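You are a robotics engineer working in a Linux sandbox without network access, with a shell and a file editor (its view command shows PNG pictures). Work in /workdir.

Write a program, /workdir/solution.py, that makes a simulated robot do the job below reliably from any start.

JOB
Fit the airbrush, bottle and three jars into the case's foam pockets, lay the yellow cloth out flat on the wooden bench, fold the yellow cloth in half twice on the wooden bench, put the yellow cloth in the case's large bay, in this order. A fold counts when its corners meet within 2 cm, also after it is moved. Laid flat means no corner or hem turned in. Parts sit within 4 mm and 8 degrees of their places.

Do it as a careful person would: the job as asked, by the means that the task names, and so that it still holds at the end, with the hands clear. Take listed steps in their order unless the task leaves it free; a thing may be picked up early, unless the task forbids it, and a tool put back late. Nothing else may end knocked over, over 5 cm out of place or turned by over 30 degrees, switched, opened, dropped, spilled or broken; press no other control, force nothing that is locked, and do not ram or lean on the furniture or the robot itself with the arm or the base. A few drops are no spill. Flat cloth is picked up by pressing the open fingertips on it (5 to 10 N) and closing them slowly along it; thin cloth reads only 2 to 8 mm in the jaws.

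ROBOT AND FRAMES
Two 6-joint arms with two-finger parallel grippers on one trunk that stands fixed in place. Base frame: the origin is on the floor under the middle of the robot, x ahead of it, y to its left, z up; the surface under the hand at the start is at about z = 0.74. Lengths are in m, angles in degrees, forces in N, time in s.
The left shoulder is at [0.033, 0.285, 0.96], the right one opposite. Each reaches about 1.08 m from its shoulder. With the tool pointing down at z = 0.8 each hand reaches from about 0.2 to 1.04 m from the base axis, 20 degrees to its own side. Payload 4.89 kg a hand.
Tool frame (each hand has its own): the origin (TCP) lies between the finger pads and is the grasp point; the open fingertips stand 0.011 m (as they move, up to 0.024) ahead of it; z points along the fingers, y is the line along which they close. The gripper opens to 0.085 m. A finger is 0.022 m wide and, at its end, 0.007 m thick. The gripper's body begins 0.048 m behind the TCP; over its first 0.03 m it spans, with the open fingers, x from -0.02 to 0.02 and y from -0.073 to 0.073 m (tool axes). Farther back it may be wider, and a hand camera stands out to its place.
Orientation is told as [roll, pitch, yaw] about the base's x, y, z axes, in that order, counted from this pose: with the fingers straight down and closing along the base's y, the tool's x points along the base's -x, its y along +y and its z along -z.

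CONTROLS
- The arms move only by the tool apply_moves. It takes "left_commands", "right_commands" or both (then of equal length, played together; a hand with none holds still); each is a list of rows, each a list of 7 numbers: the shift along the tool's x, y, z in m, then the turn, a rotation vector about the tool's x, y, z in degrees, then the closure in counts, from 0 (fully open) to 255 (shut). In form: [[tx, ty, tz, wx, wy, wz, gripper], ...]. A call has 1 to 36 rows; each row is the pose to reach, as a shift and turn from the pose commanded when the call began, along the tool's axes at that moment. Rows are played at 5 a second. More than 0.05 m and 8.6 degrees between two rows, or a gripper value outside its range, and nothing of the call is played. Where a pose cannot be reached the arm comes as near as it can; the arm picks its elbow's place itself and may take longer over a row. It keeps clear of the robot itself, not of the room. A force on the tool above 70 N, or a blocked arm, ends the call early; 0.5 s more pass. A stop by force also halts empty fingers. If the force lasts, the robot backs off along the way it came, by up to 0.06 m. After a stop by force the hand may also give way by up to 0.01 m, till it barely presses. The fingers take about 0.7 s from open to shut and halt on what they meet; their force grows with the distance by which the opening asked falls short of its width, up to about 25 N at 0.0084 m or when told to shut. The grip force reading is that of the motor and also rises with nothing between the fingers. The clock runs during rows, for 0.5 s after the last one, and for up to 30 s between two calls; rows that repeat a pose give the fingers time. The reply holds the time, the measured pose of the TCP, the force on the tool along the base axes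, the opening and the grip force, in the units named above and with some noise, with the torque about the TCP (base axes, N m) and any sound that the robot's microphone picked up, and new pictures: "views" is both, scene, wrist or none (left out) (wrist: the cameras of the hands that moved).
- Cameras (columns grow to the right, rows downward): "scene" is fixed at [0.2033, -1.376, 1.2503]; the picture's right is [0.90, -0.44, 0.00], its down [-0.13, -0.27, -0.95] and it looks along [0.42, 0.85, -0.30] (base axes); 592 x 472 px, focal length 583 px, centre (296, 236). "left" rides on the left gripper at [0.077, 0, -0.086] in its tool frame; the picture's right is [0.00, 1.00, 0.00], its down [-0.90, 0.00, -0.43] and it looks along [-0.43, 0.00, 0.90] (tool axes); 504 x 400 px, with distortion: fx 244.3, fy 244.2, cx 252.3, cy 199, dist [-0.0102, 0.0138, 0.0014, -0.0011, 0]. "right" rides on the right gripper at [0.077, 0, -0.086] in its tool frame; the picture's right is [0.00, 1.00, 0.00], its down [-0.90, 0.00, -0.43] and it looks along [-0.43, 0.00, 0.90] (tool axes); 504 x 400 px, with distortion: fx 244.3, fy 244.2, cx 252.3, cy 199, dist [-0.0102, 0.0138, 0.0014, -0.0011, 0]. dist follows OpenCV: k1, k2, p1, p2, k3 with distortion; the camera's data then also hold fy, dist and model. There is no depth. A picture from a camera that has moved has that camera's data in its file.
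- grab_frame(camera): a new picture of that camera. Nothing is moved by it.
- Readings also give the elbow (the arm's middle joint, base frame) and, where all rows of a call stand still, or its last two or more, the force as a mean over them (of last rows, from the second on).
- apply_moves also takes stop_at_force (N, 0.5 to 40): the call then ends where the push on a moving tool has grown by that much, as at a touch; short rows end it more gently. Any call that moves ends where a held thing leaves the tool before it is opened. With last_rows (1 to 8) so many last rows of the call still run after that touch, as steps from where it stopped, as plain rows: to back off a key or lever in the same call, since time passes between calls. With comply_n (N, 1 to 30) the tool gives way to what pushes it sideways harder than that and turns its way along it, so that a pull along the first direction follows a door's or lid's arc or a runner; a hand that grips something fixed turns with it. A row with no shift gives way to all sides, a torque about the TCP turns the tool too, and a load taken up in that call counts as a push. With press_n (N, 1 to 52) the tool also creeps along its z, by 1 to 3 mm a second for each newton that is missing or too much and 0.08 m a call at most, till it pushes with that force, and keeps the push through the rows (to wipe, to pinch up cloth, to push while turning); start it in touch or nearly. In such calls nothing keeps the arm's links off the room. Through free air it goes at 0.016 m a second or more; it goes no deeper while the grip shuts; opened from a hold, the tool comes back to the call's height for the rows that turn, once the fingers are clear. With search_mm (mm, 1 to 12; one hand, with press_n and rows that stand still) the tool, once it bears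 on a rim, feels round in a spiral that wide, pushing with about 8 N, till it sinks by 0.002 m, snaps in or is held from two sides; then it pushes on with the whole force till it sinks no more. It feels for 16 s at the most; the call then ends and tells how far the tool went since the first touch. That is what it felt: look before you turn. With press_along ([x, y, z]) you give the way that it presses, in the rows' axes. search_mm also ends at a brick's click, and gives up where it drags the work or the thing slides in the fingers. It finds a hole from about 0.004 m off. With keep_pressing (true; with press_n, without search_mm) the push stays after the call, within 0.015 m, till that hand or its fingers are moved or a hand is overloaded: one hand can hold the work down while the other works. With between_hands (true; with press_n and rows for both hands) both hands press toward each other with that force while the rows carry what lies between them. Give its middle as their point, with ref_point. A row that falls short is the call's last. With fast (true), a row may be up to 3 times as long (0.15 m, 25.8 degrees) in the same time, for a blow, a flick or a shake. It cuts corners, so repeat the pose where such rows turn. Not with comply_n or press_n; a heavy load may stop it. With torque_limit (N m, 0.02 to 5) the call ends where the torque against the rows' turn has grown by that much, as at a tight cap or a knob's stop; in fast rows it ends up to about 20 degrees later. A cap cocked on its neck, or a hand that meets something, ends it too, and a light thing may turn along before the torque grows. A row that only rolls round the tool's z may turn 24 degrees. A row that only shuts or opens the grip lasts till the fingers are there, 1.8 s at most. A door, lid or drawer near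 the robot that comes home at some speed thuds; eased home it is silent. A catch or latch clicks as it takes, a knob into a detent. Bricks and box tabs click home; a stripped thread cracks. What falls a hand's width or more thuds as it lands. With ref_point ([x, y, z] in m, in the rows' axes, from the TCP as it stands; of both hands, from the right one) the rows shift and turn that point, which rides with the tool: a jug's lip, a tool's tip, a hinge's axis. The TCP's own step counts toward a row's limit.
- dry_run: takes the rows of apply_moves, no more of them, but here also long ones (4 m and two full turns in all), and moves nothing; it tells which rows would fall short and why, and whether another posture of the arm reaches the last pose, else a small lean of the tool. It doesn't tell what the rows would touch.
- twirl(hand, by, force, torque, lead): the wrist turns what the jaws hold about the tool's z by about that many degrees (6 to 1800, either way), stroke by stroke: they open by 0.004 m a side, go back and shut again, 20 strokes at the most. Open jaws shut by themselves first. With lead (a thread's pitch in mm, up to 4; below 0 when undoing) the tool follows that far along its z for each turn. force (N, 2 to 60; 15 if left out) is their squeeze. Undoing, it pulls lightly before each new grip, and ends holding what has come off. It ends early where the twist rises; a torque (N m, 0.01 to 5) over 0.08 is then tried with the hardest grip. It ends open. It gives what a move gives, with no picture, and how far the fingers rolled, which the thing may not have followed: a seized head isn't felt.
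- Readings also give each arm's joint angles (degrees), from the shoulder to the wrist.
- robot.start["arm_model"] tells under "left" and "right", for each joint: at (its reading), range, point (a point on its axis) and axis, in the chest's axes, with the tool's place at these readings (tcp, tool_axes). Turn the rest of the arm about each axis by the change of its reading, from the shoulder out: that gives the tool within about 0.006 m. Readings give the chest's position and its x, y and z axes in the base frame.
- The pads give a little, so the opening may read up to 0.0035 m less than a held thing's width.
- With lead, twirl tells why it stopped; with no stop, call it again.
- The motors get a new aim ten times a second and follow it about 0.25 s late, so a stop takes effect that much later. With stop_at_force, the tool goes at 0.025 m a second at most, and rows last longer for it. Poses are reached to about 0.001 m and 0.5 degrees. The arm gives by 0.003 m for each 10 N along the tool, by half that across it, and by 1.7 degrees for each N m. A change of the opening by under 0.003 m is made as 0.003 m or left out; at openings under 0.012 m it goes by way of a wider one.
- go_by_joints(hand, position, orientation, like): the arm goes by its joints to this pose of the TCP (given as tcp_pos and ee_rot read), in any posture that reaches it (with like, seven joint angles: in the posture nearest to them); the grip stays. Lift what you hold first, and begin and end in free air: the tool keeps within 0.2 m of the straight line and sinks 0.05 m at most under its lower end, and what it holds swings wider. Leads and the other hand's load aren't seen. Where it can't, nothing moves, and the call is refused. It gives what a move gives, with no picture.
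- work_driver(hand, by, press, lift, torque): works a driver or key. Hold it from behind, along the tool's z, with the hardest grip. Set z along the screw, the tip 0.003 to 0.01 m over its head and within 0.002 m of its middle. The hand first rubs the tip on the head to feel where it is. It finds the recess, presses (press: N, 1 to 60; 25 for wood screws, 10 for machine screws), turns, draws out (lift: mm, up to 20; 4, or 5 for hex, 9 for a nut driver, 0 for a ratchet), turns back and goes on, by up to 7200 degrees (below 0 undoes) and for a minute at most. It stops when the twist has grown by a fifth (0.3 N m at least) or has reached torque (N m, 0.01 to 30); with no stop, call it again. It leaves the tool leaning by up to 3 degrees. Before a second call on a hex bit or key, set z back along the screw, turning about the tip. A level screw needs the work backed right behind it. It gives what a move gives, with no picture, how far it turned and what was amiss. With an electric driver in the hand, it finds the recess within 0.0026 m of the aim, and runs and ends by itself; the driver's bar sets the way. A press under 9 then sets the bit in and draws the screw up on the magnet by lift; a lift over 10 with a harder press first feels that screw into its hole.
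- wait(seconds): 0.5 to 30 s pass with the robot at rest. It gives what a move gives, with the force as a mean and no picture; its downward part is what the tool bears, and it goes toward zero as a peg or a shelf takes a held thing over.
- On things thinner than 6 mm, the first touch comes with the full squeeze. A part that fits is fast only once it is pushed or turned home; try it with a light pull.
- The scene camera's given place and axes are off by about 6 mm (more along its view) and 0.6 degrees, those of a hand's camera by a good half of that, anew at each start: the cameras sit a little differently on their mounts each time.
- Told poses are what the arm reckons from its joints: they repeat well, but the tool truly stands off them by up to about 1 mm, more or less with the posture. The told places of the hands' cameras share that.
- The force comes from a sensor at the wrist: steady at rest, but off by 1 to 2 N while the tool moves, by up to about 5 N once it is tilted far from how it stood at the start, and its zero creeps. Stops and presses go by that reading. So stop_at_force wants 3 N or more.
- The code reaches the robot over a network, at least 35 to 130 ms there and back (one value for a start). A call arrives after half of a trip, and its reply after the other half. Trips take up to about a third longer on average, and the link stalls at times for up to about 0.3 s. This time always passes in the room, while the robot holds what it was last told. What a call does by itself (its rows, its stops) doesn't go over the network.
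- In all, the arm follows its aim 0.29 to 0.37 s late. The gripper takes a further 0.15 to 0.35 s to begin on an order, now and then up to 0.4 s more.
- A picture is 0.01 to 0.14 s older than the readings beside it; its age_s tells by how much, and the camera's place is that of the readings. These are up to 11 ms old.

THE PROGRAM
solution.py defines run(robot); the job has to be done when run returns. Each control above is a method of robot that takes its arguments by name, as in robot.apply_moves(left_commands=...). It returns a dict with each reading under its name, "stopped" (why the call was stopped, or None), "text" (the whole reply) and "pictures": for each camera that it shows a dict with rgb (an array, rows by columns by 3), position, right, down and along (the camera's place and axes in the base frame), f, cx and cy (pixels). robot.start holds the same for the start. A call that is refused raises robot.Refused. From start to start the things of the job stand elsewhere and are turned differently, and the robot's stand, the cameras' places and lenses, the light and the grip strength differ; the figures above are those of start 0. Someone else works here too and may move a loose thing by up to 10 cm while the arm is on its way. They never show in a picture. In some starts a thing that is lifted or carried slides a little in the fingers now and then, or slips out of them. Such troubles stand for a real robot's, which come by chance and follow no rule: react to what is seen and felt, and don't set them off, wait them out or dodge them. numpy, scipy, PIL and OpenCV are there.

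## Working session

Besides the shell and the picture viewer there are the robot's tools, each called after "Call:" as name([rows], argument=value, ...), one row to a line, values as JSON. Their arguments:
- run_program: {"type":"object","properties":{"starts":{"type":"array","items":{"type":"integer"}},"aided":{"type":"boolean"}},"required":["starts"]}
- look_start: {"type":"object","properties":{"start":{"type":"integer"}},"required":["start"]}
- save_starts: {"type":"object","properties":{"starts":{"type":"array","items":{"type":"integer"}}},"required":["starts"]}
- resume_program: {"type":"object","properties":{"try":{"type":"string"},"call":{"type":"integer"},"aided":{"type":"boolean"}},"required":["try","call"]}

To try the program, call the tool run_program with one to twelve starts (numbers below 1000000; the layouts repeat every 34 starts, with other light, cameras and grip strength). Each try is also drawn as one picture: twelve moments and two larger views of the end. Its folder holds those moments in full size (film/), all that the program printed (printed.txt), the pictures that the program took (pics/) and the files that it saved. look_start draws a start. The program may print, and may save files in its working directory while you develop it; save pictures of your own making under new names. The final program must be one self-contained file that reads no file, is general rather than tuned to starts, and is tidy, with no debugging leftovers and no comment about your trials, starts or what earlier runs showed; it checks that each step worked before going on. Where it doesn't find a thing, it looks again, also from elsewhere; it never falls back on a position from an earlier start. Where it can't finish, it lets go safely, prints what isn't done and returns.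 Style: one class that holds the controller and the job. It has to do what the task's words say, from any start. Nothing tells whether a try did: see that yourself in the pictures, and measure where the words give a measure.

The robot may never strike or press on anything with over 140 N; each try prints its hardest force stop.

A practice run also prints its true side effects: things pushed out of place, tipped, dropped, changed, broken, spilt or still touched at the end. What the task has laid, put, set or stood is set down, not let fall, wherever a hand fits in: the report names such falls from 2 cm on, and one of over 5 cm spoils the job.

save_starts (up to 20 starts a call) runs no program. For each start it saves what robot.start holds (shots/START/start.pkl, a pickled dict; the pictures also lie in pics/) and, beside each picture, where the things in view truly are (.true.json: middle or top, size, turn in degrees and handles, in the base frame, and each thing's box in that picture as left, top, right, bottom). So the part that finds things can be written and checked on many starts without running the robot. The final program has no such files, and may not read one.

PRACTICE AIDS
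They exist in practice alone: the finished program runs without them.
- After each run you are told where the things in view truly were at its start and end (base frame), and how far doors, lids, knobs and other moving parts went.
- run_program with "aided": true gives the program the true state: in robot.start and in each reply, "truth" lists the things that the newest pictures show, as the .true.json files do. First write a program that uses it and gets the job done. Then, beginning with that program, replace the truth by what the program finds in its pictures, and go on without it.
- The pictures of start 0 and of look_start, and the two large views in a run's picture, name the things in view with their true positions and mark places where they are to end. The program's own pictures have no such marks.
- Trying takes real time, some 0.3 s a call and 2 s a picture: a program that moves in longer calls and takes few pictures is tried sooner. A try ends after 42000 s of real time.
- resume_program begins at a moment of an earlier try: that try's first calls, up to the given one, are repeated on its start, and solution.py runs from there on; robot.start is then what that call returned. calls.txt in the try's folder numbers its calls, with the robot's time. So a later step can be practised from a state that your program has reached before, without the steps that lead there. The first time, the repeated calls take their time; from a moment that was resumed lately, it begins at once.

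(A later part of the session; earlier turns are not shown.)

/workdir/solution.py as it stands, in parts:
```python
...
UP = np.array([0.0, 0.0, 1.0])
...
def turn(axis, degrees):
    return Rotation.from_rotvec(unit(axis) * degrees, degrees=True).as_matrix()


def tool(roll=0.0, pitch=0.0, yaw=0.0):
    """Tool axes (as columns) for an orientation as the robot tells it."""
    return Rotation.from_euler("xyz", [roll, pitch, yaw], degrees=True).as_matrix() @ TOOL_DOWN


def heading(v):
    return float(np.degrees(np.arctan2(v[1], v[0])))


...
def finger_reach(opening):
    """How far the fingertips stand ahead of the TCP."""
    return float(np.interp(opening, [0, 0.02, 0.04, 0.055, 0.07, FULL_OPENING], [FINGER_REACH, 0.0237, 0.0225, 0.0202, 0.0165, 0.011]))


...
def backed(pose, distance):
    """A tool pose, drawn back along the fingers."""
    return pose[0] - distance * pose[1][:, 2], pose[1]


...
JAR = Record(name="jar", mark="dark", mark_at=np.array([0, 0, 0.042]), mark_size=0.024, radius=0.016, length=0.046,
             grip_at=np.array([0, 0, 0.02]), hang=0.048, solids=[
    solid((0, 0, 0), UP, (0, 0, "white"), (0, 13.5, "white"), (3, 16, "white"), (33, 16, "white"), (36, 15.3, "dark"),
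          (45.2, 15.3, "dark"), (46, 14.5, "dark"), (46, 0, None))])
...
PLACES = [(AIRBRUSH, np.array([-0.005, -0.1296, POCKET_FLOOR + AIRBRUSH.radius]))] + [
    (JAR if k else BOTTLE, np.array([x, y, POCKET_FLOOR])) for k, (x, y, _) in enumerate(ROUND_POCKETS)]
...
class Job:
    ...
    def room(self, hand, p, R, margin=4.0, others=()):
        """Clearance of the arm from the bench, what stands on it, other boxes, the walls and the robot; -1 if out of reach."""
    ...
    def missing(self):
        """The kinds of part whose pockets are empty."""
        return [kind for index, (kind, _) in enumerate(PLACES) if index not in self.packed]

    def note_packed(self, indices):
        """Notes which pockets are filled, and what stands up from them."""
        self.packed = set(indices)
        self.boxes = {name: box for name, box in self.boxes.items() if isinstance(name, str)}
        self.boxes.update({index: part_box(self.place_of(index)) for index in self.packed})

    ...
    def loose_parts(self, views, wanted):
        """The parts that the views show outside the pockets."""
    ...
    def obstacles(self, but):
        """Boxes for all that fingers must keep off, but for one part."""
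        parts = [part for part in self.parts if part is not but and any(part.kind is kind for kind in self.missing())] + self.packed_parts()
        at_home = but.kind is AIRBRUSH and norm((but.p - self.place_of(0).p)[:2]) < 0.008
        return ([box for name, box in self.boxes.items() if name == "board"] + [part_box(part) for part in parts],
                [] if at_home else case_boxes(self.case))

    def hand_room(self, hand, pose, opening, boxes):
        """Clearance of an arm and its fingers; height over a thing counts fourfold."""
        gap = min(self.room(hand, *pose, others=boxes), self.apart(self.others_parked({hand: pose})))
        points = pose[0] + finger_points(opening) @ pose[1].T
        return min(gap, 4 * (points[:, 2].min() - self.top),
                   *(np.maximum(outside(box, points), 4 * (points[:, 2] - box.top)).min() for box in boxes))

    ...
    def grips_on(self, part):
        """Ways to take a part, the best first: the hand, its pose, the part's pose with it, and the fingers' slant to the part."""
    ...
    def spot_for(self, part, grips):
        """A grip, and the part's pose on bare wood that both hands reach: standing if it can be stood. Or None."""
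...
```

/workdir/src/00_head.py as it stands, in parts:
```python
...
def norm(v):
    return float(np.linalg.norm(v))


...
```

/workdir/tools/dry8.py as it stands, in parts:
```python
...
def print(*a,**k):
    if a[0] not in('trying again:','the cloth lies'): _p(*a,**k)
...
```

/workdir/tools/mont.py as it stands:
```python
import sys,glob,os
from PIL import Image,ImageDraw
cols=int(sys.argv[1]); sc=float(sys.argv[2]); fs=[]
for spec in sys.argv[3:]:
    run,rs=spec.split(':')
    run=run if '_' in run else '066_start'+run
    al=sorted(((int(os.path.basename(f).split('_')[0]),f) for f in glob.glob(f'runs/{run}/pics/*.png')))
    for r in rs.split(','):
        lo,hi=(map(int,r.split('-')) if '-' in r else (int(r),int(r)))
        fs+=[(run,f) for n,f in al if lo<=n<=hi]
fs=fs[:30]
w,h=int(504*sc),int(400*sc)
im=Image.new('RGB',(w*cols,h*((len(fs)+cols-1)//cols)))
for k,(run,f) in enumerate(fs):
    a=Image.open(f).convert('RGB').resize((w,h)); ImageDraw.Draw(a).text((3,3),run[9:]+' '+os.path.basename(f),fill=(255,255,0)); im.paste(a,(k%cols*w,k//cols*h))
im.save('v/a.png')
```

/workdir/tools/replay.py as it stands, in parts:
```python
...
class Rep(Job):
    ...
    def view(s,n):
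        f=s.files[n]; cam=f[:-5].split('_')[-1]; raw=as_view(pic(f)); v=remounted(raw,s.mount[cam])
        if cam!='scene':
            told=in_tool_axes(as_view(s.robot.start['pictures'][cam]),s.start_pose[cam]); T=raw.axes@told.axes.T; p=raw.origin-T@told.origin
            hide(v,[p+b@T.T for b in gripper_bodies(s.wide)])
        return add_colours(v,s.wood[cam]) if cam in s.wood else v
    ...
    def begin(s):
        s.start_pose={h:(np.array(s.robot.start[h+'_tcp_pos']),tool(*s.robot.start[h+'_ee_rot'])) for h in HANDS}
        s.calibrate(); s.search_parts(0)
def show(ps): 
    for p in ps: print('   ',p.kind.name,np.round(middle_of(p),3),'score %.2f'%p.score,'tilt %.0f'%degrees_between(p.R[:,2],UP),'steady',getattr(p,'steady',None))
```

```bash
cd /workdir; python3 - <<'EOF'
import numpy as np,itertools,glob,os,time
C={300:[[0.404,-0.179,0.747],[0.406,-0.18,0.749],[0.402,-0.185,0.745],[0.406,-0.179,0.745]],303:[[0.543,-0.407,0.747],[0.566,-0.372,0.747],[0.585,-0.436,0.745],[0.566,-0.399,0.747]],306:[[0.496,-0.392,0.749],[0.499,-0.409,0.745],[0.491,-0.402,0.745],[0.493,-0.397,0.747]],309:[[0.587,-0.251,0.749],[0.584,-0.257,0.747],[0.584,-0.258,0.745],[0.573,-0.261,0.745]],312:[[0.765,-0.248,0.745],[0.767,-0.246,0.749],[0.763,-0.249,0.747],[0.766,-0.255,0.746]],315:[[0.657,-0.142,0.745],[0.656,-0.144,0.746],[0.657,-0.142,0.752],[0.673,-0.129,0.747]],321:[[0.52,-0.285,0.745],[0.513,-0.271,0.745],[0.528,-0.283,0.748],[0.518,-0.284,0.746]],324:[[0.534,-0.186,0.747],[0.535,-0.189,0.749],[0.533,-0.185,0.745],[0.529,-0.189,0.745]],327:[[0.552,-0.037,0.748],[0.556,-0.051,0.746],[0.554,-0.049,0.745],[0.544,-0.056,0.745]]}
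for s,c in C.items():
    c=np.array(c); print(s,{f'{i}{j}':round(1000*np.linalg.norm(c[i]-c[j]),1).item() for i,j in itertools.combinations(range(4),2)})
for d in sorted(glob.glob('runs/070_*')+glob.glob('runs/069_*')):
    t=[os.path.getmtime(f) for f in glob.glob(d+'/pics/*.png')]
    print(d,len(t),time.strftime('%H:%M',time.gmtime(min(t))),time.strftime('%H:%M',time.gmtime(max(t))))
EOF
cat src/50_pack.py
```

```text
300 {'01': 3.0, '02': 6.6, '03': 2.8, '12': 7.5, '13': 4.1, '23': 7.2}
303 {'01': 41.9, '02': 51.1, '03': 24.4, '12': 66.8, '13': 27.0, '23': 41.6}
306 {'01': 17.7, '02': 11.9, '03': 6.2, '12': 10.6, '13': 13.6, '23': 5.7}
309 {'01': 7.0, '02': 8.6, '03': 17.7, '12': 2.2, '13': 11.9, '23': 11.4}
312 {'01': 4.9, '02': 3.0, '03': 7.1, '12': 5.4, '13': 9.5, '23': 6.8}
315 {'01': 2.4, '02': 7.0, '03': 20.7, '12': 6.4, '13': 22.7, '23': 21.2}
321 {'01': 15.7, '02': 8.8, '03': 2.4, '12': 19.4, '13': 14.0, '23': 10.2}
324 {'01': 3.7, '02': 2.4, '03': 6.2, '12': 6.0, '13': 7.2, '23': 5.7}
327 {'01': 14.7, '02': 12.5, '03': 20.8, '12': 3.0, '13': 13.0, '23': 12.2}
runs/069_start179 77 00:00 00:00
runs/070_start300 127 00:00 00:00
runs/070_start303 300 00:00 00:00
runs/070_start306 121 00:00 00:00
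runs/070_start309 361 00:00 00:00
runs/070_start312 194 00:00 00:00
runs/070_start315 114 00:00 00:00
runs/070_start318 134 00:00 00:00
runs/070_start321 110 00:00 00:00
runs/070_start324 87 00:00 00:00
runs/070_start327 115 00:00 00:00
    # ------------------------------------------------------------------ packing the parts

    def place_of(self, index):
        return seated(index, self.case)

    def packed_parts(self):
        return [self.place_of(index) for index in self.packed]

    def missing(self):
        """The kinds of part whose pockets are empty."""
        return [kind for index, (kind, _) in enumerate(PLACES) if index not in self.packed]

    def note_packed(self, indices):
        """Notes which pockets are filled, and what stands up from them."""
        self.packed = set(indices)
        self.boxes = {name: box for name, box in self.boxes.items() if isinstance(name, str)}
        self.boxes.update({index: part_box(self.place_of(index)) for index in self.packed})

    def stands_empty(self, index, views):
        """Whether a pocket's orange floor shows."""
        place = self.place_of(index)
        floor = at_height(place.p, self.top + POCKET_FLOOR) + (np.linspace(-0.05, 0.05, 21)[:, None] * place.R[:, 0] if index == 0 else 0.007 * RING)
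        shares = [sample(tinted(view, "orange") * view.seen, project(view, floor)).mean() for view in views]
        return max(shares) > 0.35

    def sits(self, part, index):
        """Whether a part is where one of the pockets would hold it."""
        place, axis = self.place_of(index), 0 if part.kind is AIRBRUSH else 2
        off = middle_of(part) - middle_of(place)
        return (part.kind is place.kind and norm(off[:2]) < 0.0045 and -0.008 < off[2] < 0.006
                and degrees_between(part.R[:, axis], place.R[:, axis]) < 7)

    def misfit(self, index, views):
        """The part that lies on a pocket without sitting in it; or None."""
        place = self.place_of(index)
        if place.kind is AIRBRUSH:
            starts = [(place.p + 0.007 * UP, place.R @ turn(toward(way), 9)) for way in range(0, 360, 90)]
            fits = [refine_part(AIRBRUSH, views, *start) for start in [(place.p, place.R)] + starts]
            part = max(fits, key=lambda fit: fit.score + 0.04 * (fit is fits[0]))
            if part.score > 0.55:
                return None if self.sits(part, index) else self.grounded(part, views)
        near = lambda p: outside(part_box(place), p) < 0.04
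        return next((part for part in self.loose_parts(views, near) if outside(part_box(part), place.p) < 0.015), None)

    def loose_parts(self, views, wanted):
        """The parts that the views show outside the pockets."""
        on_bench = lambda p: self.bench.near < p[0] < self.bench.far and self.bench.right < p[1] < self.bench.left + 0.02 and wanted(p)
        on_foam = lambda p: outside(case_boxes(self.case)[1], p) < 0.02 and wanted(p)
        found = [Record(**{**vars(part), "kind": JAR}) for model, where, least in ((JAR_ON_FOAM, on_foam, 0.7), (JAR_ON_HEAD, on_bench, 0.6))
                 for part in find_parts(model, views, self.top, where) if part.score > least]
        found = distinct(found + [part for kind in KINDS for part in find_parts(kind, views, self.top, on_bench)])
        doubtful = lambda part: part.score < 0.7 and any(outside(part_box(other), middle_of(part)) < 0.008 for other in self.packed_parts())
        return [self.grounded(part, views) for part in found
                if not doubtful(part) and not any(self.sits(part, index) for index in range(len(PLACES)))]

    def ground(self, points, margin=0.0):
        """The height of what things rest on at the points."""
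        under = [box for name, box in self.boxes.items() if name == "board"] + case_boxes(self.case)[:2]
        return np.max([np.where(outside(box, points) < margin, box.top, self.top) for box in under], axis=0)

    def grounded(self, part, views):
        """A part as it was found, put on what it rests on where it is about there; steady if it lies true on that."""
        kind, p, R = part.kind, part.p, part.R
        flat = kind is AIRBRUSH or lying(part)
        feet = p + np.array([[-0.04, 0, 0], [0.02, 0, 0]]) @ R.T if kind is AIRBRUSH else middle_of(part)[None]
        ground, tilt = self.ground(feet).max(), degrees_between(R[:, 2], UP)
        over = middle_of(part)[2] - ground - (kind.radius if flat else kind.length / 2)
        steady = (min(tilt, 180 - tilt) < 20 if kind is AIRBRUSH else min(tilt, abs(tilt - 90)) < 8) and over < 0.005
        if steady:
            R = turn(UP, heading(R[:, 2])) @ turn([0, 1, 0], 90) if lying(part) else turn(UP, heading(R[:, 0])) @ turn([1, 0, 0], 180 * (tilt > 90))
            p = middle_of(part) - over * UP - (kind is not AIRBRUSH) * kind.length / 2 * R[:, 2]
        return Record(**{**vars(part), "p": p, "R": R}, views=views, steady=steady and self.ground(feet, -0.004).min() == ground)

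    def search_parts(self, round_number):
        """Looks for the loose parts all over the bench; later rounds also look from nearer by and into the case."""
        views = self.survey()
        if self.case is None:
            raise Trouble("the case isn't to be seen")
        self.note_packed(index for index in range(len(PLACES)) if not self.stands_empty(index, views))
        if round_number:
            shift = 0.04 * (round_number % 3 - 1)
            views = self.sweep([(x + shift, left, left - 0.5) for x, left in itertools.product((0.36, 0.5, 0.64, 0.78), (0.5, 0.25))], 0.22)
        self.parts = self.loose_parts(views, lambda p: round_number > 0 or outside(self.boxes["case"], p) > 0)

    def inspect(self, point):
        """Looks closely at a place and notes the parts round it; gives those."""
        top = max([box.top for box in map(part_box, self.parts) if outside(box, point) < 0.02], default=self.top)
        views = self.close_up(point, max(top + 0.065, self.top + 0.13))
        found = self.loose_parts(views, lambda p: norm((p - point)[:2]) < 0.13)
        self.parts = distinct(found + [part for part in self.parts if norm((middle_of(part) - point)[:2]) > 0.05])
        return [part for part in found if any(part is kept for kept in self.parts)]

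    def obstacles(self, but):
        """Boxes for all that fingers must keep off, but for one part."""
        parts = [part for part in self.parts if part is not but and any(part.kind is kind for kind in self.missing())] + self.packed_parts()
        at_home = but.kind is AIRBRUSH and norm((but.p - self.place_of(0).p)[:2]) < 0.008
        return ([box for name, box in self.boxes.items() if name == "board"] + [part_box(part) for part in parts],
                [] if at_home else case_boxes(self.case))

    def hand_room(self, hand, pose, opening, boxes):
        """Clearance of an arm and its fingers; height over a thing counts fourfold."""
        gap = min(self.room(hand, *pose, others=boxes), self.apart(self.others_parked({hand: pose})))
        points = pose[0] + finger_points(opening) @ pose[1].T
        return min(gap, 4 * (points[:, 2].min() - self.top),
                   *(np.maximum(outside(box, points), 4 * (points[:, 2] - box.top)).min() for box in boxes))

    def bare(self, points):
        """How far points are from anything but bare wood."""
        return sample(self.bench.bare, ((np.asarray(points) - self.bench.grid[0, 0])[..., 1::-1]) / MAP_STEP)

    def grips_on(self, part):
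        """Ways to take a part, the best first: the hand, its pose, the part's pose with it, and the fingers' slant to the part."""
        kind, axis = part.kind, part.R[:, 2]
        if kind is AIRBRUSH:
            rolls = [0, 180] if abs(axis[2]) > 0.7 else [0, 60, 90, 120, 180, -120, -90, -60]
            R = max((part.R @ turn([1, 0, 0], roll) for roll in rolls), key=lambda R: R[2, 2])
            choices = [(R, 0, behind, flip, 0) for behind in (0.0048, 0.0025) for flip in (0, 180)]
        elif lying(part):
            R = turn(UP, heading(axis)) @ turn([0, 1, 0], degrees_between(axis, UP))
            choices = [(R @ turn(UP, roll), slant, kind.radius * share, flip, min(abs(slant - 45), 25) + 2 * abs(roll))
                       for slant, share, flip, roll in itertools.product((45, 35, 55, 65, 90, 110), (0.5, 0.2), (0, 180), (0, 18, -18))]
            choices += [(R @ turn(UP, roll), 90, 0.003, flip, 80) for roll in (0, 15, -15, 30, -30) for flip in (90, -90) if kind is JAR]
        elif axis[2] < 0:
            choices = [(turn(UP, yaw) @ turn([0, 1, 0], 180), slant, kind.radius * share, flip, abs(slant - 135))
                       for yaw, slant, share, flip in itertools.product(range(0, 360, 30), (135, 150), (0.4, 0.1), (0, 180))]
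        else:
            R = turn(np.cross(UP, axis), degrees_between(axis, UP)) if axis[2] < 0.99 else np.eye(3)
            choices = [(R @ turn(UP, yaw), 0, 0.0, 0, 0) for yaw in range(0, 360, 15)]
            choices += [(R @ turn(UP, yaw), 25, 0.002, flip, 60) for yaw in range(0, 360, 30) for flip in (0, 180)]
        boxes, found = sum(self.obstacles(part), []), []
        for hand, (R, slant, behind, flip, cost) in itertools.product(HANDS, choices):
            axes = R @ turn([0, 1, 0], -slant) @ tool(yaw=flip)
            width, place = (kind.length, kind.length / 2 * UP) if flip % 180 else (2 * kind.radius, kind.grip_at)
            grip = backed((part.p + part.R @ place, axes), finger_reach(width) - behind)
            if self.room(hand, *grip) < -0.004:
                continue
            gap = min(self.hand_room(hand, backed(grip, back), width + 0.016, boxes) for back in (0, 0.035, 0.07))
            if gap > -0.004:
                roll = abs(self.posture(hand, *grip).joints[5])
                merit = min(gap, 0.009) + 0.6 * behind - 1e-4 * cost - 1e-5 * roll
                found.append((merit, Record(hand=hand, pose=grip, held=relative(grip, (part.p, R)), slant=slant, gap=gap, width=width)))
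        found = [grip for _, grip in sorted(found, key=lambda entry: -entry[0])]
        return [grip for grip in found if grip.gap > 0.003] or found

    @staticmethod
    def tool_for(held, pose):
        """The tool's pose that puts what it holds at a pose."""
        R = pose[1] @ held[1].T
        return pose[0] - R @ held[0], R

    def carry_way(self, kind, start, end):
        """Waypoints that carry a part just clear of what lies between two poses."""
        line = np.linspace(start[0], end[0], 20)
        boxes = [*self.boxes.values(), *([self.heap] if self.heap else []), *map(part_box, self.parts + self.packed_parts())]
        tops = [box.top for box in boxes if outside(box, line).min() < max(0.07, 0.7 * kind.length) and outside(box, start[0]) > -0.1]
        height = max(max(tops, default=self.top) + 0.015 + kind.hang, start[0][2] + 0.025, end[0][2] + 0.04)
        return [(at_height(p, height), R) for p, R in (start, end)]

    def can_carry(self, kind, hand, start, end):
        way = [start] + self.carry_way(kind, start, end)
        legs = self.between(hand, way[1], way[2])[0]
        rows = {hand: [legs(t) for t in np.linspace(0, 1, 12)], OTHER[hand]: [self.park(OTHER[hand])] * 12}
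        return self.leeway(rows) > 0.004

    def pocket_for(self, part, grips):
        """A grip and an empty pocket that the part can go to straight away, with its turn there; or None."""
        kind = part.kind
        if part.R[2, 2] < 0.7 or not part.steady:
            return None
        yaws = (0,) if kind is AIRBRUSH else (0, 180, 20, -20, 160, -160)
        for grip, index, yaw in itertools.product(grips, range(len(PLACES)), yaws):
            if PLACES[index][0] is kind and index not in self.packed and not grip.slant:
                place = self.place_of(index)
                end = self.tool_for(grip.held, (place.p, place.R @ turn(UP, yaw)))
                if (self.hand_room(grip.hand, end, grip.width + 0.012, self.obstacles(part)[0]) > 0.004
                        and self.room(grip.hand, *lifted(end, 0.12), margin=6.0) > 0.01 and self.can_carry(kind, grip.hand, grip.pose, end)):
                    return grip, index, yaw
        return None

    def spot_for(self, part, grips):
        """A grip, and the part's pose on bare wood that both hands reach: standing if it can be stood. Or None."""
        kind, grid = part.kind, self.bench_grid(0.02)
        grid = grid[self.within_reach("left", grid, 0.36, 0.86) & self.within_reach("right", grid, 0.36, 0.86)]
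        boxes = sum(self.obstacles(part), [])
        for grip in [grip for grip in grips if grip.slant < 90][:5] + [grip for grip in grips if grip.slant >= 90][:5]:
            goals = []
            for yaw in range(0, 360, 30):
                R = turn(UP, yaw) @ turn([0, 1, 0], 90 * (grip.slant >= 90))
                height = kind.radius if kind is AIRBRUSH or grip.slant >= 90 else 0.0
                ends = np.array([-0.065, 0, 0.065])[:, None] * R[:, 0] if kind is AIRBRUSH else np.array([0, kind.length])[:, None] * R[:, 2]
                under = grid[:, None] + np.vstack([ends, -0.06 * (R @ grip.held[1].T)[:, 2]])
                gap = np.min([self.bare(under) + 0.02 * (np.arange(len(ends) + 1) == len(ends))] + [outside(box, under) for box in boxes], axis=(0, 2))
                merit = np.minimum(gap, 0.075) - 0.03 * np.linalg.norm(grid[:, :2] - [0.55, 0], axis=1) - 0.02 * R[0, 2]
                goals += [(merit[k], (grid[k] + height * UP, R)) for k in np.argsort(-merit)[:24:2] if gap[k] > kind.radius + 0.012]
            for _, goal in sorted(goals, key=lambda entry: -entry[0])[:80]:
                end = self.tool_for(grip.held, goal)
                if (min(self.hand_room(grip.hand, backed(end, back), grip.width + 0.016, boxes) for back in (0, 0.05)) > 0.008
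                        and self.can_carry(kind, grip.hand, grip.pose, end)):
                    return grip, goal
        return None

    def take(self, part, grip):
        """Closes the jaws on a part, if it is still where it was."""
        kind, hand, self.held_width = part.kind, grip.hand, grip.width
        self.come({hand: backed(grip.pose, 0.07)}, grip.width + 0.016 + np.clip(2 * grip.gap - 0.012, 0, 0.008))
        view = add_marks(self.look(hand))
        seen = refine_part(part.model, part.views + [view], part.p, part.R)
        if part_scores(part.model, [view], seen.p[None], seen.R)[0] < 0.3:
            raise Trouble(f"the {kind.name} has moved")
        p = grip.pose[0] + (middle_of(seen) - middle_of(part)) * [1, 1, 0]
        if not self.go(hand, p, speed=0.025, stop_at_force=6) and norm(self.pose(hand)[0] - p) > 0.004:
            self.move({hand: [backed(self.pose(hand), 0.06)]}, speed=0.06)
            raise Trouble(f"the fingers met something on the way to the {kind.name}")
        self.jaws([hand], 0.0, rows=3)
        self.jaws([hand], 0.0)
        if not self.holds(hand):
            self.let_go(hand)
            raise Trouble(f"the jaws missed the {kind.name}")

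    def holds(self, hand):
        return -0.007 < self.opening(hand) - self.held_width < 0.004

    def let_go(self, hand):
        self.jaws([hand], max(self.opening(hand), self.held_width) + 0.013, rows=3)
        self.rest()
        self.move({hand: [backed(self.pose(hand), 0.065)]}, speed=0.08)

    def bring(self, hand, kind, end):
        """Carries a held part till the tool is over a pose, and looks."""
        if not self.move({hand: self.carry_way(kind, self.pose(hand), end)}, speed=0.15, turn_speed=36) or not self.holds(hand):
            raise Trouble(f"the {kind.name} was lost on the way")
        return self.look(hand)

    def lower(self, hand, end):
        """Lowers the tool toward a pose, feeling its way over the last stretch; gives how far short it stopped."""
        if self.move({hand: [(at_height(end[0], self.pose(hand)[0][2]), end[1]), lifted(end, 0.022)]}, speed=0.06, turn_speed=20):
            self.move({hand: [lifted(end, -0.006)]}, speed=0.01, stop_at_force=5)
        return self.pose(hand)[0][2] - end[0][2]

    def set_down(self, part, grip, goal):
        """Sets a held part down on bare wood; False where something is in the way there."""
        end = self.tool_for(grip.held, goal)
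        view = self.bring(grip.hand, part.kind, end)
        held = Record(kind=part.kind, p=goal[0] + self.pose(grip.hand)[0] - end[0], R=goal[1])
        hide(view, [body + way for body in part_bodies(held) for way in (0.008 * RING[::6] - 0.005 * UP)])
        pixels = project(view, at_height(goal[0], self.top) + (part.kind.radius + 0.008) * RING)
        seen = sample(view.seen, pixels) > 0.99
        if (sample(tinted(view, "wood") ** 0.3, pixels)[seen] < 0.3).sum() > 4:
            return False
        if self.lower(grip.hand, end) > 0.015:
            return False
        self.let_go(grip.hand)
        self.parts.append(Record(kind=part.kind, p=goal[0], R=goal[1], score=1.0))
        return True

    def hand_over(self, grip):
        """Passes the airbrush to the other hand, which takes it from the far side and so turns it over; gives that hand's grip."""
        giver, taker = grip.hand, OTHER[grip.hand]
        middle, ways = np.array([0.58, 0.0, self.top + 0.24]), []
        self.go(giver, at_height(self.pose(giver)[0], middle[2]), speed=0.12)
        for askew, yaw, flip, final in itertools.product((38, -38), (0, 90, 180, 270), (0, 180), (0, 90, -90)):
            R = turn(UP, askew) @ turn([1, 0, 0], -90 * self.side(giver)) @ turn(UP, yaw)
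            over = middle, R @ turn([1, 0, 0], 180)
            taking = backed(placed(over, (HANDLE_END, tool(yaw=flip))), finger_reach(0.01) - 0.01)
            meeting = {giver: self.tool_for(grip.held, (middle, R)), taker: backed(taking, 0.07)}
            upright = (middle + [0, 0.05 * self.side(taker), 0], tool(yaw=askew + final))
            room = min(self.leeway(self.plan({hand: [pose] for hand, pose in meeting.items()}, 0.22)),
                       self.leeway(per_hand([{giver: backed(meeting[giver], 0.1), taker: taking}, self.others_parked({taker: upright})])))
            swing = sum(degrees_between(a[1][:, 1], b[1][:, 1]) for a, b in ((self.pose(giver), meeting[giver]), (taking, upright)))
            ways.append((min(room, 0.015) - 2e-5 * swing, meeting, taking, upright, relative(backed(taking, 0.0055), over)))
        _, meeting, taking, upright, held = max(ways, key=lambda way: way[0])
        self.closure[taker] = self.counts(0.04)
        self.travel(meeting, speed=0.15, turn_speed=30)
        if self.holds(giver) and self.move({taker: [taking]}, speed=0.025, stop_at_force=6):
            self.jaws([taker], 0.0, rows=3)
            self.jaws([taker], 0.0)
        self.held_width = 0.011
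        keeper, free = (taker, giver) if self.holds(taker) else (giver, taker)
        self.let_go(free)
        self.travel({keeper: upright, free: self.park(free)}, speed=0.15, turn_speed=30)
        if not self.holds(taker):
            raise Trouble("the airbrush wasn't handed over")
        return Record(hand=taker, pose=self.pose(taker), held=held, slant=0, width=self.held_width)

    def fit_in(self, part, grip, index, yaw):
        """Puts a held part into a pocket; False where it doesn't go in."""
        hand, kind = grip.hand, part.kind
        end = lambda: self.tool_for(grip.held, (self.place_of(index).p, self.case[1] @ turn(UP, yaw)))
        for _ in range(2):
            view = self.bring(hand, kind, end())
            p, R = placed(self.pose(hand), grip.held)
            if not self.check_case([view], [Record(kind=kind, p=p, R=R)]):
                return False
            short = self.lower(hand, end())
            if 0.003 < short < 0.02 and self.holds(hand):
                self.play_pressing({hand: [self.pose(hand)] * 3}, 8, search_mm=4)
            if self.pose(hand)[0][2] - end()[0][2] < 0.005 or not self.holds(hand):
                self.let_go(hand)
                return True
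        return False

    def check_pockets(self, indices):
        """Looks whether some pockets hold their parts as they should, and takes out a part that sits badly."""
        places = [self.place_of(index) for index in indices]
        for height in (CLEAR_HEIGHT, CLEAR_HEIGHT + 0.05):
            views = [add_marks(view) for view in self.close_up(np.mean([place.p for place in places], axis=0), self.top + height)]
            if self.check_case(views):
                break
        else:
            raise Trouble("the case has moved")
        self.note_packed(self.packed - {index for index in indices if self.stands_empty(index, views)})
        for index in self.packed & set(indices):
            part = self.misfit(index, views)
            if part:
                self.note_packed(self.packed - {index})
                self.advance(part)
                return False
        return self.packed.issuperset(indices)

    def advance(self, part):
        """Takes a part one step on: into its pocket, or else to where it is better to be had. False if it is hemmed in."""
        grips = self.grips_on(part)
        plan = self.pocket_for(part, grips) or self.spot_for(part, grips)
        if not plan:
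            return False
        grip, into_pocket = plan[0], len(plan) == 3
        self.take(part, grip)
        self.parts = [other for other in self.parts if other is not part]
        origin = self.pose(grip.hand)
        if part.kind is AIRBRUSH and part.R[2, 2] < -0.7:
            grip = self.hand_over(grip)
            plan = self.spot_for(part, [grip]) or (grip, plan[1])
            origin = self.tool_for(grip.held, (part.p, part.R @ turn([1, 0, 0], 180)))
        if not (self.fit_in if into_pocket else self.set_down)(part, *plan):
            self.bring(grip.hand, part.kind, origin)
            self.lower(grip.hand, origin)
            self.let_go(grip.hand)
            raise Trouble(f"the {part.kind.name} couldn't be put where it was to go")
        if into_pocket:
            self.note_packed(self.packed | {plan[1]})
            self.check_pockets([plan[1]])
        return True

    def pack(self):
        """Fits all parts into their pockets."""
        searches, put_off, stale = 0, [], True
        for _ in range(PACK_STEPS):
            missing = self.missing()
            due = [part for kind in missing for part in sorted(self.parts, key=lambda part: -part.score) if part.kind is kind]
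            try:
                if stale or (missing and not due):
                    if searches > 4:
                        break
                    searches, stale = searches + 1, False
                    self.search_parts(searches - 1)
                elif not missing:
                    if self.check_pockets(range(len(PLACES))):
                        return
                else:
                    part = min(due, key=lambda part: sum(norm(middle_of(part) - p) < 0.03 for p in put_off) - (part.score == 1))
                    put_off.append(middle_of(part))
                    found = [new for new in self.inspect(put_off[-1]) if new.kind is part.kind and norm((middle_of(new) - put_off[-1])[:2]) < 0.05]
                    if found and self.advance(found[0]):
                        searches, put_off = 0, put_off * (len(self.missing()) >= len(missing))
                    stale = not found and part.score > 0.6
            except self.setbacks as trouble:
                print("trying again:", trouble)
                self.put_down()
                stale = True
        raise Trouble("not every part is in its pocket")
```

View /workdir/runs/070_start318/film.png

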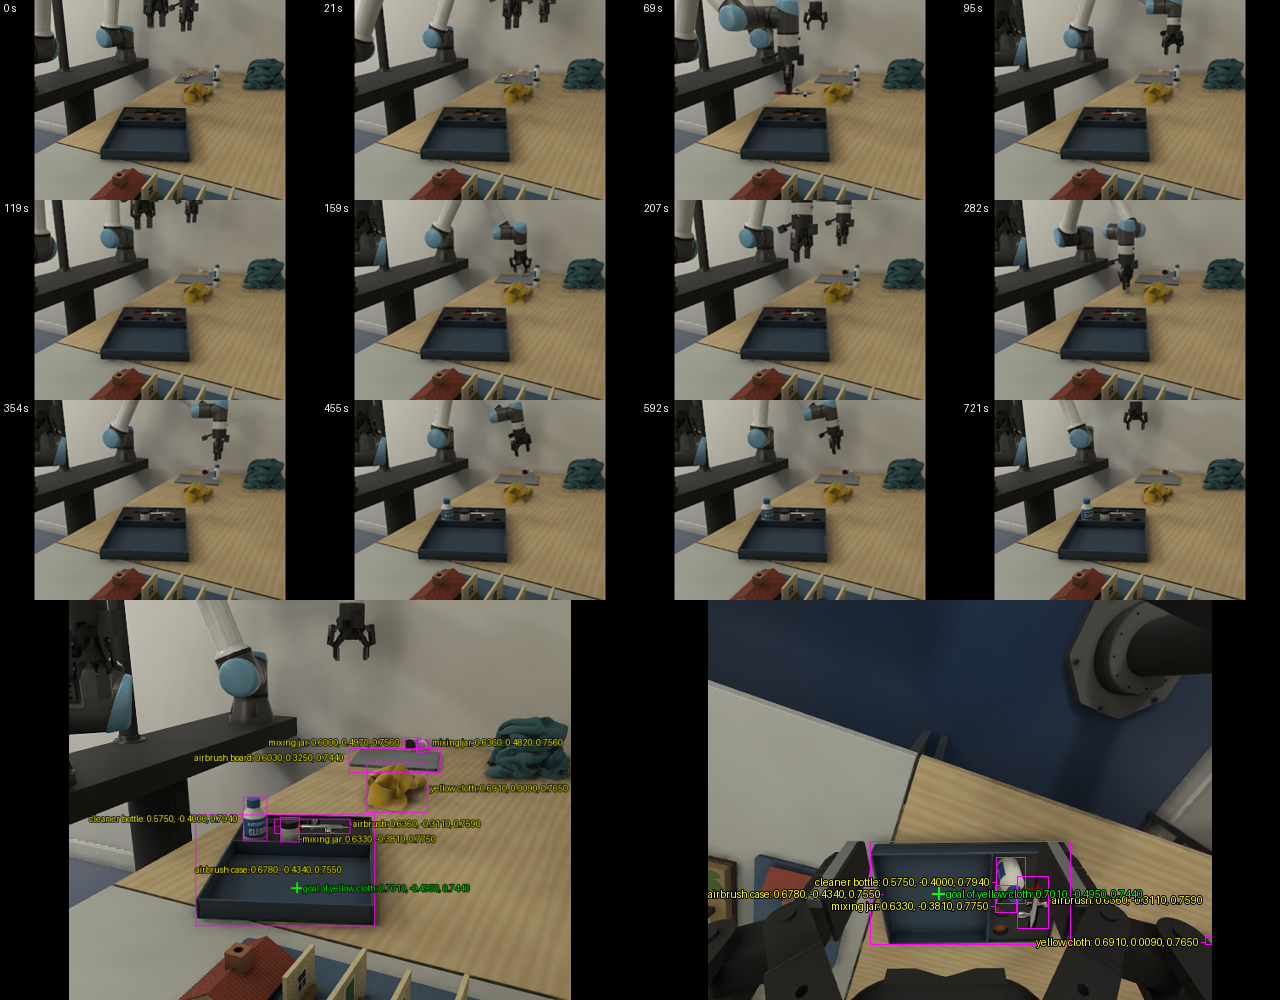

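```bash
cd /workdir; ls runs/070_start318/pics | tail -22 | tr '\n' ' '; cat tools/replay.py; tail -12 runs/070_start318/calls.txt | cut -c1-150; rm -f v/a.png; N=$(ls runs/070_start318/pics | cut -d_ -f1 | sort -n | tail -1); python3 tools/mont.py 4 0.8 070_start318:$((10#$N-7))-$((10#$N))
```

```text
509_left.json 509_left.png 514_left.json 514_left.png 517_left.json 517_left.png 522_left.json 522_left.png 525_left.json 525_left.png 531_left.json 531_left.png 534_left.json 534_left.png 539_left.json 539_left.png 542_left.json 542_left.png 547_left.json 547_left.png 550_left.json 550_left.png import sys,glob,os,json,importlib.util,numpy as np,pickle
from PIL import Image
sys.path.insert(0,'tools')
exec(open(os.environ.get('SRC','final_v1.py')).read())
from fake import Fake
def pic(f):
    d=json.load(open(f)); d['rgb']=np.array(Image.open(f[:-5]+'.png').convert('RGB')); return d
class Rep(Job):
    def __init__(s,run,shot):
        fk=Fake(shot); s.run_dir=f'runs/{run}/pics/'
        fk.start=dict(fk.start); fk.start['pictures']={c:pic(s.run_dir+f'000_{c}.json') for c in ('left','right','scene')}
        super().__init__(fk)
        s.files={int(os.path.basename(f).split('_')[0]):f for f in glob.glob(s.run_dir+'*.json') if not os.path.basename(f).startswith('000')}
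        s.queue=sorted(s.files)
    def view(s,n):
        f=s.files[n]; cam=f[:-5].split('_')[-1]; raw=as_view(pic(f)); v=remounted(raw,s.mount[cam])
        if cam!='scene':
            told=in_tool_axes(as_view(s.robot.start['pictures'][cam]),s.start_pose[cam]); T=raw.axes@told.axes.T; p=raw.origin-T@told.origin
            hide(v,[p+b@T.T for b in gripper_bodies(s.wide)])
        return add_colours(v,s.wood[cam]) if cam in s.wood else v
    wide=0.085
    def look(s,cam): return s.view(s.queue.pop(0))
    def begin(s):
        s.start_pose={h:(np.array(s.robot.start[h+'_tcp_pos']),tool(*s.robot.start[h+'_ee_rot'])) for h in HANDS}
        s.calibrate(); s.search_parts(0)
def show(ps): 
    for p in ps: print('   ',p.kind.name,np.round(middle_of(p),3),'score %.2f'%p.score,'tilt %.0f'%degrees_between(p.R[:,2],UP),'steady',getattr(p,'steady',None))
497 706.9 s grab_frame
498 708.8 s apply_moves
499 709.9 s apply_moves
500 711.0 s apply_moves
501 712.3 s wait
502 712.4 s grab_frame
503 714.5 s apply_moves
504 715.6 s wait
505 715.8 s grab_frame
506 717.5 s wait
507 718.6 s apply_moves
508 720.6 s apply_moves
```

View /workdir/v/a.png

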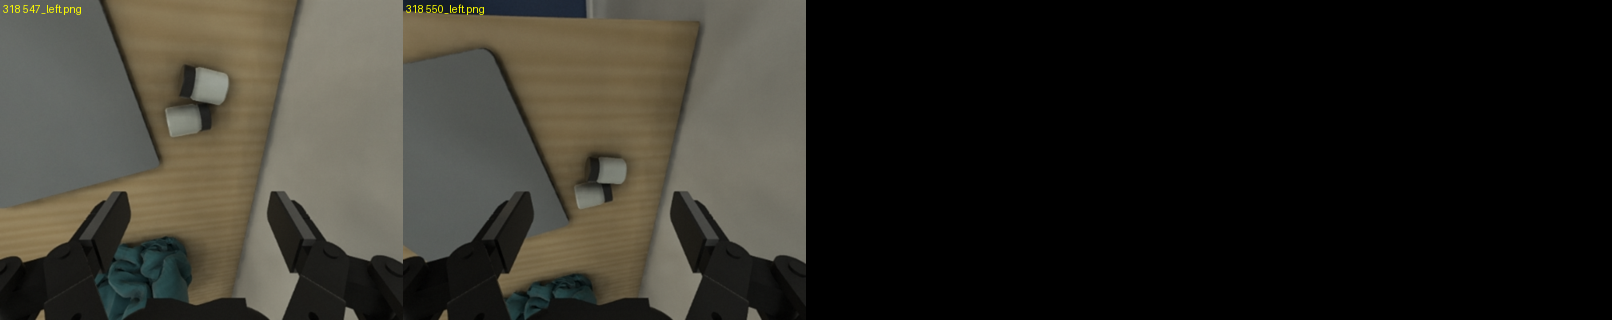

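```bash
cd /workdir; cat > /tmp/r318.py <<'EOF'
exec(open('tools/replay.py').read())
import time
j=Rep('070_start318',12); j.begin(); show(j.parts); print(j.bench.left,j.bench.near,j.bench.far)
j.note_packed([0,1,4]); print([k.name for k,_ in PLACES], [k.name for k in j.missing()])
V=[j.view(547),j.view(550)]
j.parts=j.loose_parts(V,lambda p:norm((p-np.array([.62,.49,.75]))[:2])<.13); show(j.parts)
for part in j.parts:
    t=time.time(); G=j.grips_on(part); print(len(G),[(g.hand[0],g.slant,round(g.gap,4),g.width) for g in G[:8]])
    print('  spot',j.spot_for(part,G) is not None, time.time()-t)
    for b in sum(j.obstacles(part),[])[:2]: print('   box',b.middle.round(3),b.size,round(b.top,3))
    for flip in(90,-90):
        R=turn(UP,heading(part.R[:,2]))@turn([0,1,0],90); axes=R@turn([0,1,0],-90)@tool(yaw=flip)
        g=backed((part.p+part.R@(JAR.length/2*UP),axes),finger_reach(JAR.length)-.003)
        print('   end-on',flip,round(j.room('left',*g),4),[round(j.hand_room('left',backed(g,b),JAR.length+.016,sum(j.obstacles(part),[])),4) for b in (0,.035,.07)])
EOF
SRC=solution.py timeout 200 python3 /tmp/r318.py; grep -n "def part_box" -A12 src/*.py; grep -n "^JAR\|^BOTTLE\|^AIRBRUSH\|^PLACES" -A1 src/*.py | cut -c1-220; grep -n "def finger_points" -A8 src/*.py; grep -n "def finger_reach" -A5 src/*.py
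```

```text
    jar [0.553 0.462 0.764] score 0.90 tilt 88 steady False
    jar [0.617 0.473 0.763] score 0.89 tilt 88 steady False
    jar [0.717 0.208 0.771] score 0.86 tilt 1 steady False
    bottle [0.684 0.343 0.798] score 0.83 tilt 0 steady False
    airbrush [0.52  0.304 0.765] score 0.82 tilt 1 steady False
0.591 0.42900000000000005 1.219
['airbrush', 'bottle', 'jar', 'jar', 'jar'] ['jar', 'jar']
    jar [0.618 0.471 0.756] score 0.79 tilt 90 steady True
    jar [0.582 0.487 0.756] score 0.64 tilt 90 steady True
0 []
  spot False 0.12222576141357422
src/09_parts.py:185:def part_box(part):
src/09_parts.py-186-    kind, middle = part.kind, middle_of(part)
src/09_parts.py-187-    if kind is AIRBRUSH:
src/09_parts.py-188-        return box_at(middle, heading(part.R[:, 0]), (kind.length, 0.066), middle[2] + kind.radius, 0.02)
src/09_parts.py-189-    if lying(part):
src/09_parts.py-190-        return box_at(middle, heading(part.R[:, 2]), (kind.length, 2 * kind.radius), middle[2] + kind.radius, 0.005)
src/09_parts.py-191-    return box_at(middle, 0, (2 * kind.radius,) * 2, middle[2] + kind.length / 2, kind.radius)
src/09_parts.py-192-
src/09_parts.py-193-
src/09_parts.py-194-def part_bodies(part):
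src/09_parts.py-195-    """A part as convex bodies, a little larger than it is."""
src/09_parts.py-196-    return [part.p + (body.origin + np.vstack([(r + 0.002) * RING + h * UP for h, r in body.profile]) @ body.axes.T) @ part.R.T
src/09_parts.py-197-            for body in part.kind.solids]
src/00_head.py:39:AIRBRUSH_POCKET = np.array([
src/00_head.py-40-    (-81.7, -138), (-81.7, -121.2), (-52.7, -121.2), (-52.7, -95.8), (-33.1, -95.8), (-33.1, -121.2), (-18.6, -121.2),
--
src/09_parts.py:9:JAR = Record(name="jar", mark="dark", mark_at=np.array([0, 0, 0.042]), mark_size=0.024, radius=0.016, length=0.046,
src/09_parts.py-10-             grip_at=np.array([0, 0, 0.02]), hang=0.048, solids=[
--
src/09_parts.py:13:BOTTLE = Record(name="bottle", mark="blue", mark_at=np.array([0, 0, 0.078]), mark_size=0.02, radius=0.0195, length=0.084,
src/09_parts.py-14-                grip_at=np.array([0, 0, 0.036]), hang=0.062, solids=[
--
src/09_parts.py:17:AIRBRUSH = Record(name="airbrush", mark="red", mark_at=np.array([0.042, 0, 0]), mark_size=0.03, radius=0.007, length=0.15,
src/09_parts.py-18-                  grip_at=np.array([0.022, 0, 0]), hang=0.032, solids=[
--
src/09_parts.py:27:JAR_ON_FOAM = Record(**{**vars(JAR), "mark": "white", "mark_at": np.array([0, 0, 0.017]), "mark_size": 0.03})
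src/09_parts.py:28:JAR_ON_HEAD = Record(**{**vars(JAR_ON_FOAM), "mark_at": np.zeros(3), "solids": [
src/09_parts.py-29-    solid((0, 0, 0), UP, (0, 0, "white"), (0, 13.5, "white"), (2.5, 16, "chrome"), (36, 16, "dark"), (46, 15, "dark"), (46, 0, None))]})
src/09_parts.py:30:PLACES = [(AIRBRUSH, np.array([-0.005, -0.1296, POCKET_FLOOR + AIRBRUSH.radius]))] + [
src/09_parts.py-31-    (JAR if k else BOTTLE, np.array([x, y, POCKET_FLOOR])) for k, (x, y, _) in enumerate(ROUND_POCKETS)]
src/06_colour.py:58:def finger_points(opening):
src/06_colour.py-59-    """Points spread over the fingers and their links, in tool axes."""
src/06_colour.py-60-    sections = [(0, 0.011, 0.007), (0.012, 0.011, 0.009), (0.025, 0.011, 0.013), (0.036, 0.011, 0.016), (0.046, 0.019, 0.03), (0.06, 0.019, 0.033)]
src/06_colour.py-61-    return np.array([(x, side * (opening / 2 + y), finger_reach(opening) - back) for back, wide, thick in sections
src/06_colour.py-62-                     for x in (-wide, 0, wide) for y in (0, thick / 2, thick) for side in (1, -1)])
src/06_colour.py-63-
src/06_colour.py-64-
src/06_colour.py-65-def disc(radius):
src/06_colour.py-66-    return cv2.getStructuringElement(cv2.MORPH_ELLIPSE, (2 * radius + 1, 2 * radius + 1))
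src/00_head.py:111:def finger_reach(opening):
src/00_head.py-112-    """How far the fingertips stand ahead of the TCP."""
src/00_head.py-113-    return float(np.interp(opening, [0, 0.02, 0.04, 0.055, 0.07, FULL_OPENING], [FINGER_REACH, 0.0237, 0.0225, 0.0202, 0.0165, 0.011]))
src/00_head.py-114-
src/00_head.py-115-
src/00_head.py-116-def angle_about(axis, a, b):Traceback (most recent call last):
  File "/tmp/r318.py", line 10, in <module>
    for b in sum(j.obstacles(part),[])[:2]: print('   box',b.middle.round(3),b.size,round(b.top,3))
                                                                             ^^^^^^
AttributeError: 'types.SimpleNamespace' object has no attribute 'size'
```

```bash
cd /workdir; sed -n 1,135p src/80_cloth.py | grep -n "def " ; grep -n "def corners_are_true" -B62 -A32 src/*.py | cut -d- -f3- | cut -c1-190; grep -n "def neat" -A16 src/*.py | cut -c1-200
```

```text
3:    def bite(self, shape):
20:    def open_edges(self, shape, spines):
31:    def take_up(self, shape):
47:    def open_out(self, shape):
78:    def best_sides(self, shape, crosswise=False):
86:    def shared_out(ends):
91:    def lay_again(self, shape, hems, over=False):
95:    def tug(self, side, pulls=(0.1, 0.08, 0.06), least_gap=-0.02):
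118:    def draw_flat(self, shape):
                        self.touch_down(grips, 0.0, 6, glides)
                        self.rub({hand: end.shift for hand, end in pair.items()}, (0.0, 0.0), 6, 9)
                        self.cloth_at = at_height(line.middle, self.top)
                        self.drawn.append(line)
                        return True
        return False

    def spread(self, corners, shape, depth, lengthwise=False, over=False):
        """Lifts the cloth by two neighbouring corners and lays it out trailing; False where the hands have no room for that.

        Beside another layer a corner is pinched on a narrow strip; with lengthwise, on the strip along the hem that is to be held.
        With over, the cloth's other face comes up, and the held hem is left folded back."""
        line = unit(corners["left"].p - corners["right"].p)
        inward = np.cross(UP, line) * np.sign(np.cross(UP, line) @ (shape.middle - corners["left"].p))
        places = {}
        for hand in self.idle():
            along, across = sorted((turn(UP, way) @ -corners[hand].out for way in (45, -45)), key=lambda side: side @ inward, reverse=bool(lengthwise))
            places[hand] = corners[hand].p + (STRIP_IN if self.holding else SIDE_IN) * along + (HEM_IN + PINCH / 2) * across, across
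        choices = [{**{hand: self.pose(hand) for hand in HANDS}, **grips} for grips in self.grip_choices(places, PINCH)[:2]]
        holds = [({hand: squared(pose, inward if lengthwise and hand in places else line) for hand, pose in grips.items()},
                  heading(inward if over else -inward)) for grips in choices]
        lay = self.plan_spread(holds, depth)
        if lay is None or lay.gap < -0.025:
            return False
        grips = choices[[hold is lay.grips for hold, _ in holds].index(True)]
        if not self.pinch({hand: grips[hand] for hand in places}, PINCH):
            self.unpinch(list(places))
            return True
        self.holding = None
        start = {hand: way[0] for hand, way in self.drag_way(lay).items()}
        onward = ((start["left"][0] + start["right"][0] - grips["left"][0] - grips["right"][0]) / 2 + 0.14 * inward) / 2
        steps = [self.within_arms({hand: (at_height(p + shift, self.top + z), R) for hand, (p, R) in lay.grips.items()})
                 for shift, z in ((0.08 * inward, 0.17), (onward, depth + 0.05))]
        self.through(steps, speed=0.17)
        self.carry_to(start)
        if len(places) == 1 or norm(corners["left"].p - corners["right"].p) < CLOTH_SIDE - 0.005:
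            self.stretch()
        lay.hold = {hand: (unit(p) * (self.span() - 0.0005) / 2, R) for hand, (p, R) in lay.hold.items()}
        self.drag(lay)
        self.led, self.tugs, self.drawn, self.folded_back = toward(lay.out), 0, [], over
        if over:
            self.land(HANDS, 0.02 * self.led)
            self.release(HANDS, self.led)
        else:
            self.smooth_out(self.led)
        self.cloth_at = lay.end - 0.08 * self.led
        return True

    # ------------------------------------------------------------------ folding and stowing

    def corner_is_true(self, corner, a, b, layers):
        """Strokes a corner flat and feels its thickness: whether none of its layers is turned in and all reach to its tip."""
        plan = self.plan_feel(corner, a, b)
        if plan is None:
            return True
        glide, stroke = 0.003 + layers * LAYER, (0.04 if layers == 1 else 0.008) * (a + b)
        self.come({plan.hand: (plan.whole[0] - stroke + 0.02 * UP, plan.whole[1])}, 0.0)
        whole = self.feel(plan.hand, plan.whole, stroke, glide)
        ground = self.feel(plan.hand, plan.bare)
        tips = ((self.feel(plan.hand, tip, 0.006 * (a + b), glide) - ground) / LAYER for tip in plan.tips[:layers - 1])
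        return (whole - ground) / LAYER < layers + 0.75 and (layers == 1 or any(tip > layers - 0.55 for tip in tips))

src/80_cloth.py:199:    def corners_are_true(self, shape, spines):
        """Feels those corners of the outline where the cloth's own corners are to lie."""
        box = bounds(shape)
        ways = [(a * box.axes[:, 0], b * box.axes[:, 1]) for a, b in ((1, 1), (1, -1), (-1, -1), (-1, 1))]
        return all(self.corner_is_true(corner_of(shape, a, b), a, b, 2 ** len(spines))
                   for a, b in ways if all((a + b) @ spine < 0 for spine in spines))

    def fold_holds(self, shape):
        """Ways to pinch the flat cloth at both ends of a middle line, each with the heading in which to lay it then."""
        box, holds = bounds(shape), []
        for across in (*box.axes.T[:2], *-box.axes.T[:2]):
            line, half = nearest_side(box, np.cross(UP, across))
            ends = [Record(p=crossings(shape, box.middle + way * (half - FOLD_IN) * line, across).mean(axis=0)) for way in (1, -1)]
            for pair in self.shared_out(ends):
                choices = self.grip_choices({hand: (end.p, across) for hand, end in pair.items()}, PINCH)
                holds += [(grips, heading(across)) for grips in choices[:1]]
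        return holds

    def fold_once(self, shape, spines):
        """Lifts the flat cloth by its middle line and lays it down doubled.

        Like the next two steps, it gives the sides on which the cloth's folds then lie, or None where there is no room."""
        depth = (CLOTH_SIDE - PINCH) / 2
        can_turn = functools.cache(lambda finish, out, *end: self.plan_turn(
            Record(middle=end + (CLOTH_SIDE / 4 - depth) * toward(out), axes=turn(UP, out), size=CLOTH_SIDE * np.array([0.5, 1.04])), toward(out), finish))
        outline = oblong(depth + 0.025, depth + 0.077, CLOTH_SIDE + 0.04)
        lays = self.lays(self.fold_holds(shape), outline, depth, slide=0.06, sag=0.0, height=0.031, course=90, enough=0.005)
        lay = next((lay for finish, some in ((True, lays[:60]), (False, lays)) for lay in some
                    if lay.gap > 0 and can_turn(finish, lay.out, *lay.end) and self.can_lay(lay)), None)
        if lay is None:
            return None
        if not self.pinch(lay.grips, PINCH):
            self.unpinch(HANDS)
src/09_shape.py:126:def neat(shape, folds, slack):
src/09_shape.py-127-    """Whether the outline is that of the cloth lying flat, or folded so many times; slack widens what is let pass."""
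src/09_shape.py-128-    box = bounds(shape)
src/09_shape.py-129-    off = np.sort(box.size) / (CLOTH_SIDE * np.array([(1, 1), (0.5, 1), (0.5, 0.5)][folds]) + 0.004) - 1
src/09_shape.py-130-    if folds:
src/09_shape.py-131-        return bool(off.max() < 0.042 * slack and off.min() > -0.058 * slack and max(box.excess, box.lack) < 0.014 * slack)
src/09_shape.py-132-    return bool(off.max() < 0.035 * slack and off.min() > -0.028 * slack and max(box.excess, box.lack) < 0.008 * slack and box.blunt.max() < 0.011 * slack)
src/09_shape.py-133-
src/09_shape.py-134-
src/09_shape.py-135-def rim_of(corners):
src/09_shape.py-136-    """Points round a level polygon, and a few within it."""
src/09_shape.py-137-    corners = np.c_[corners, np.zeros(len(corners))]
src/09_shape.py-138-    return np.vstack([corners, (corners + corners.mean(axis=0)) / 2, along_lines(np.stack([corners, np.roll(corners, -1, axis=0)], axis=1), 0.03)[0]])
src/09_shape.py-139-
src/09_shape.py-140-
src/09_shape.py-141-def oblong(behind, length, width):
src/09_shape.py-142-    return rim_of([(-behind, width / 2), (-behind, -width / 2), (length - behind, -width / 2), (length - behind, width / 2)])
```

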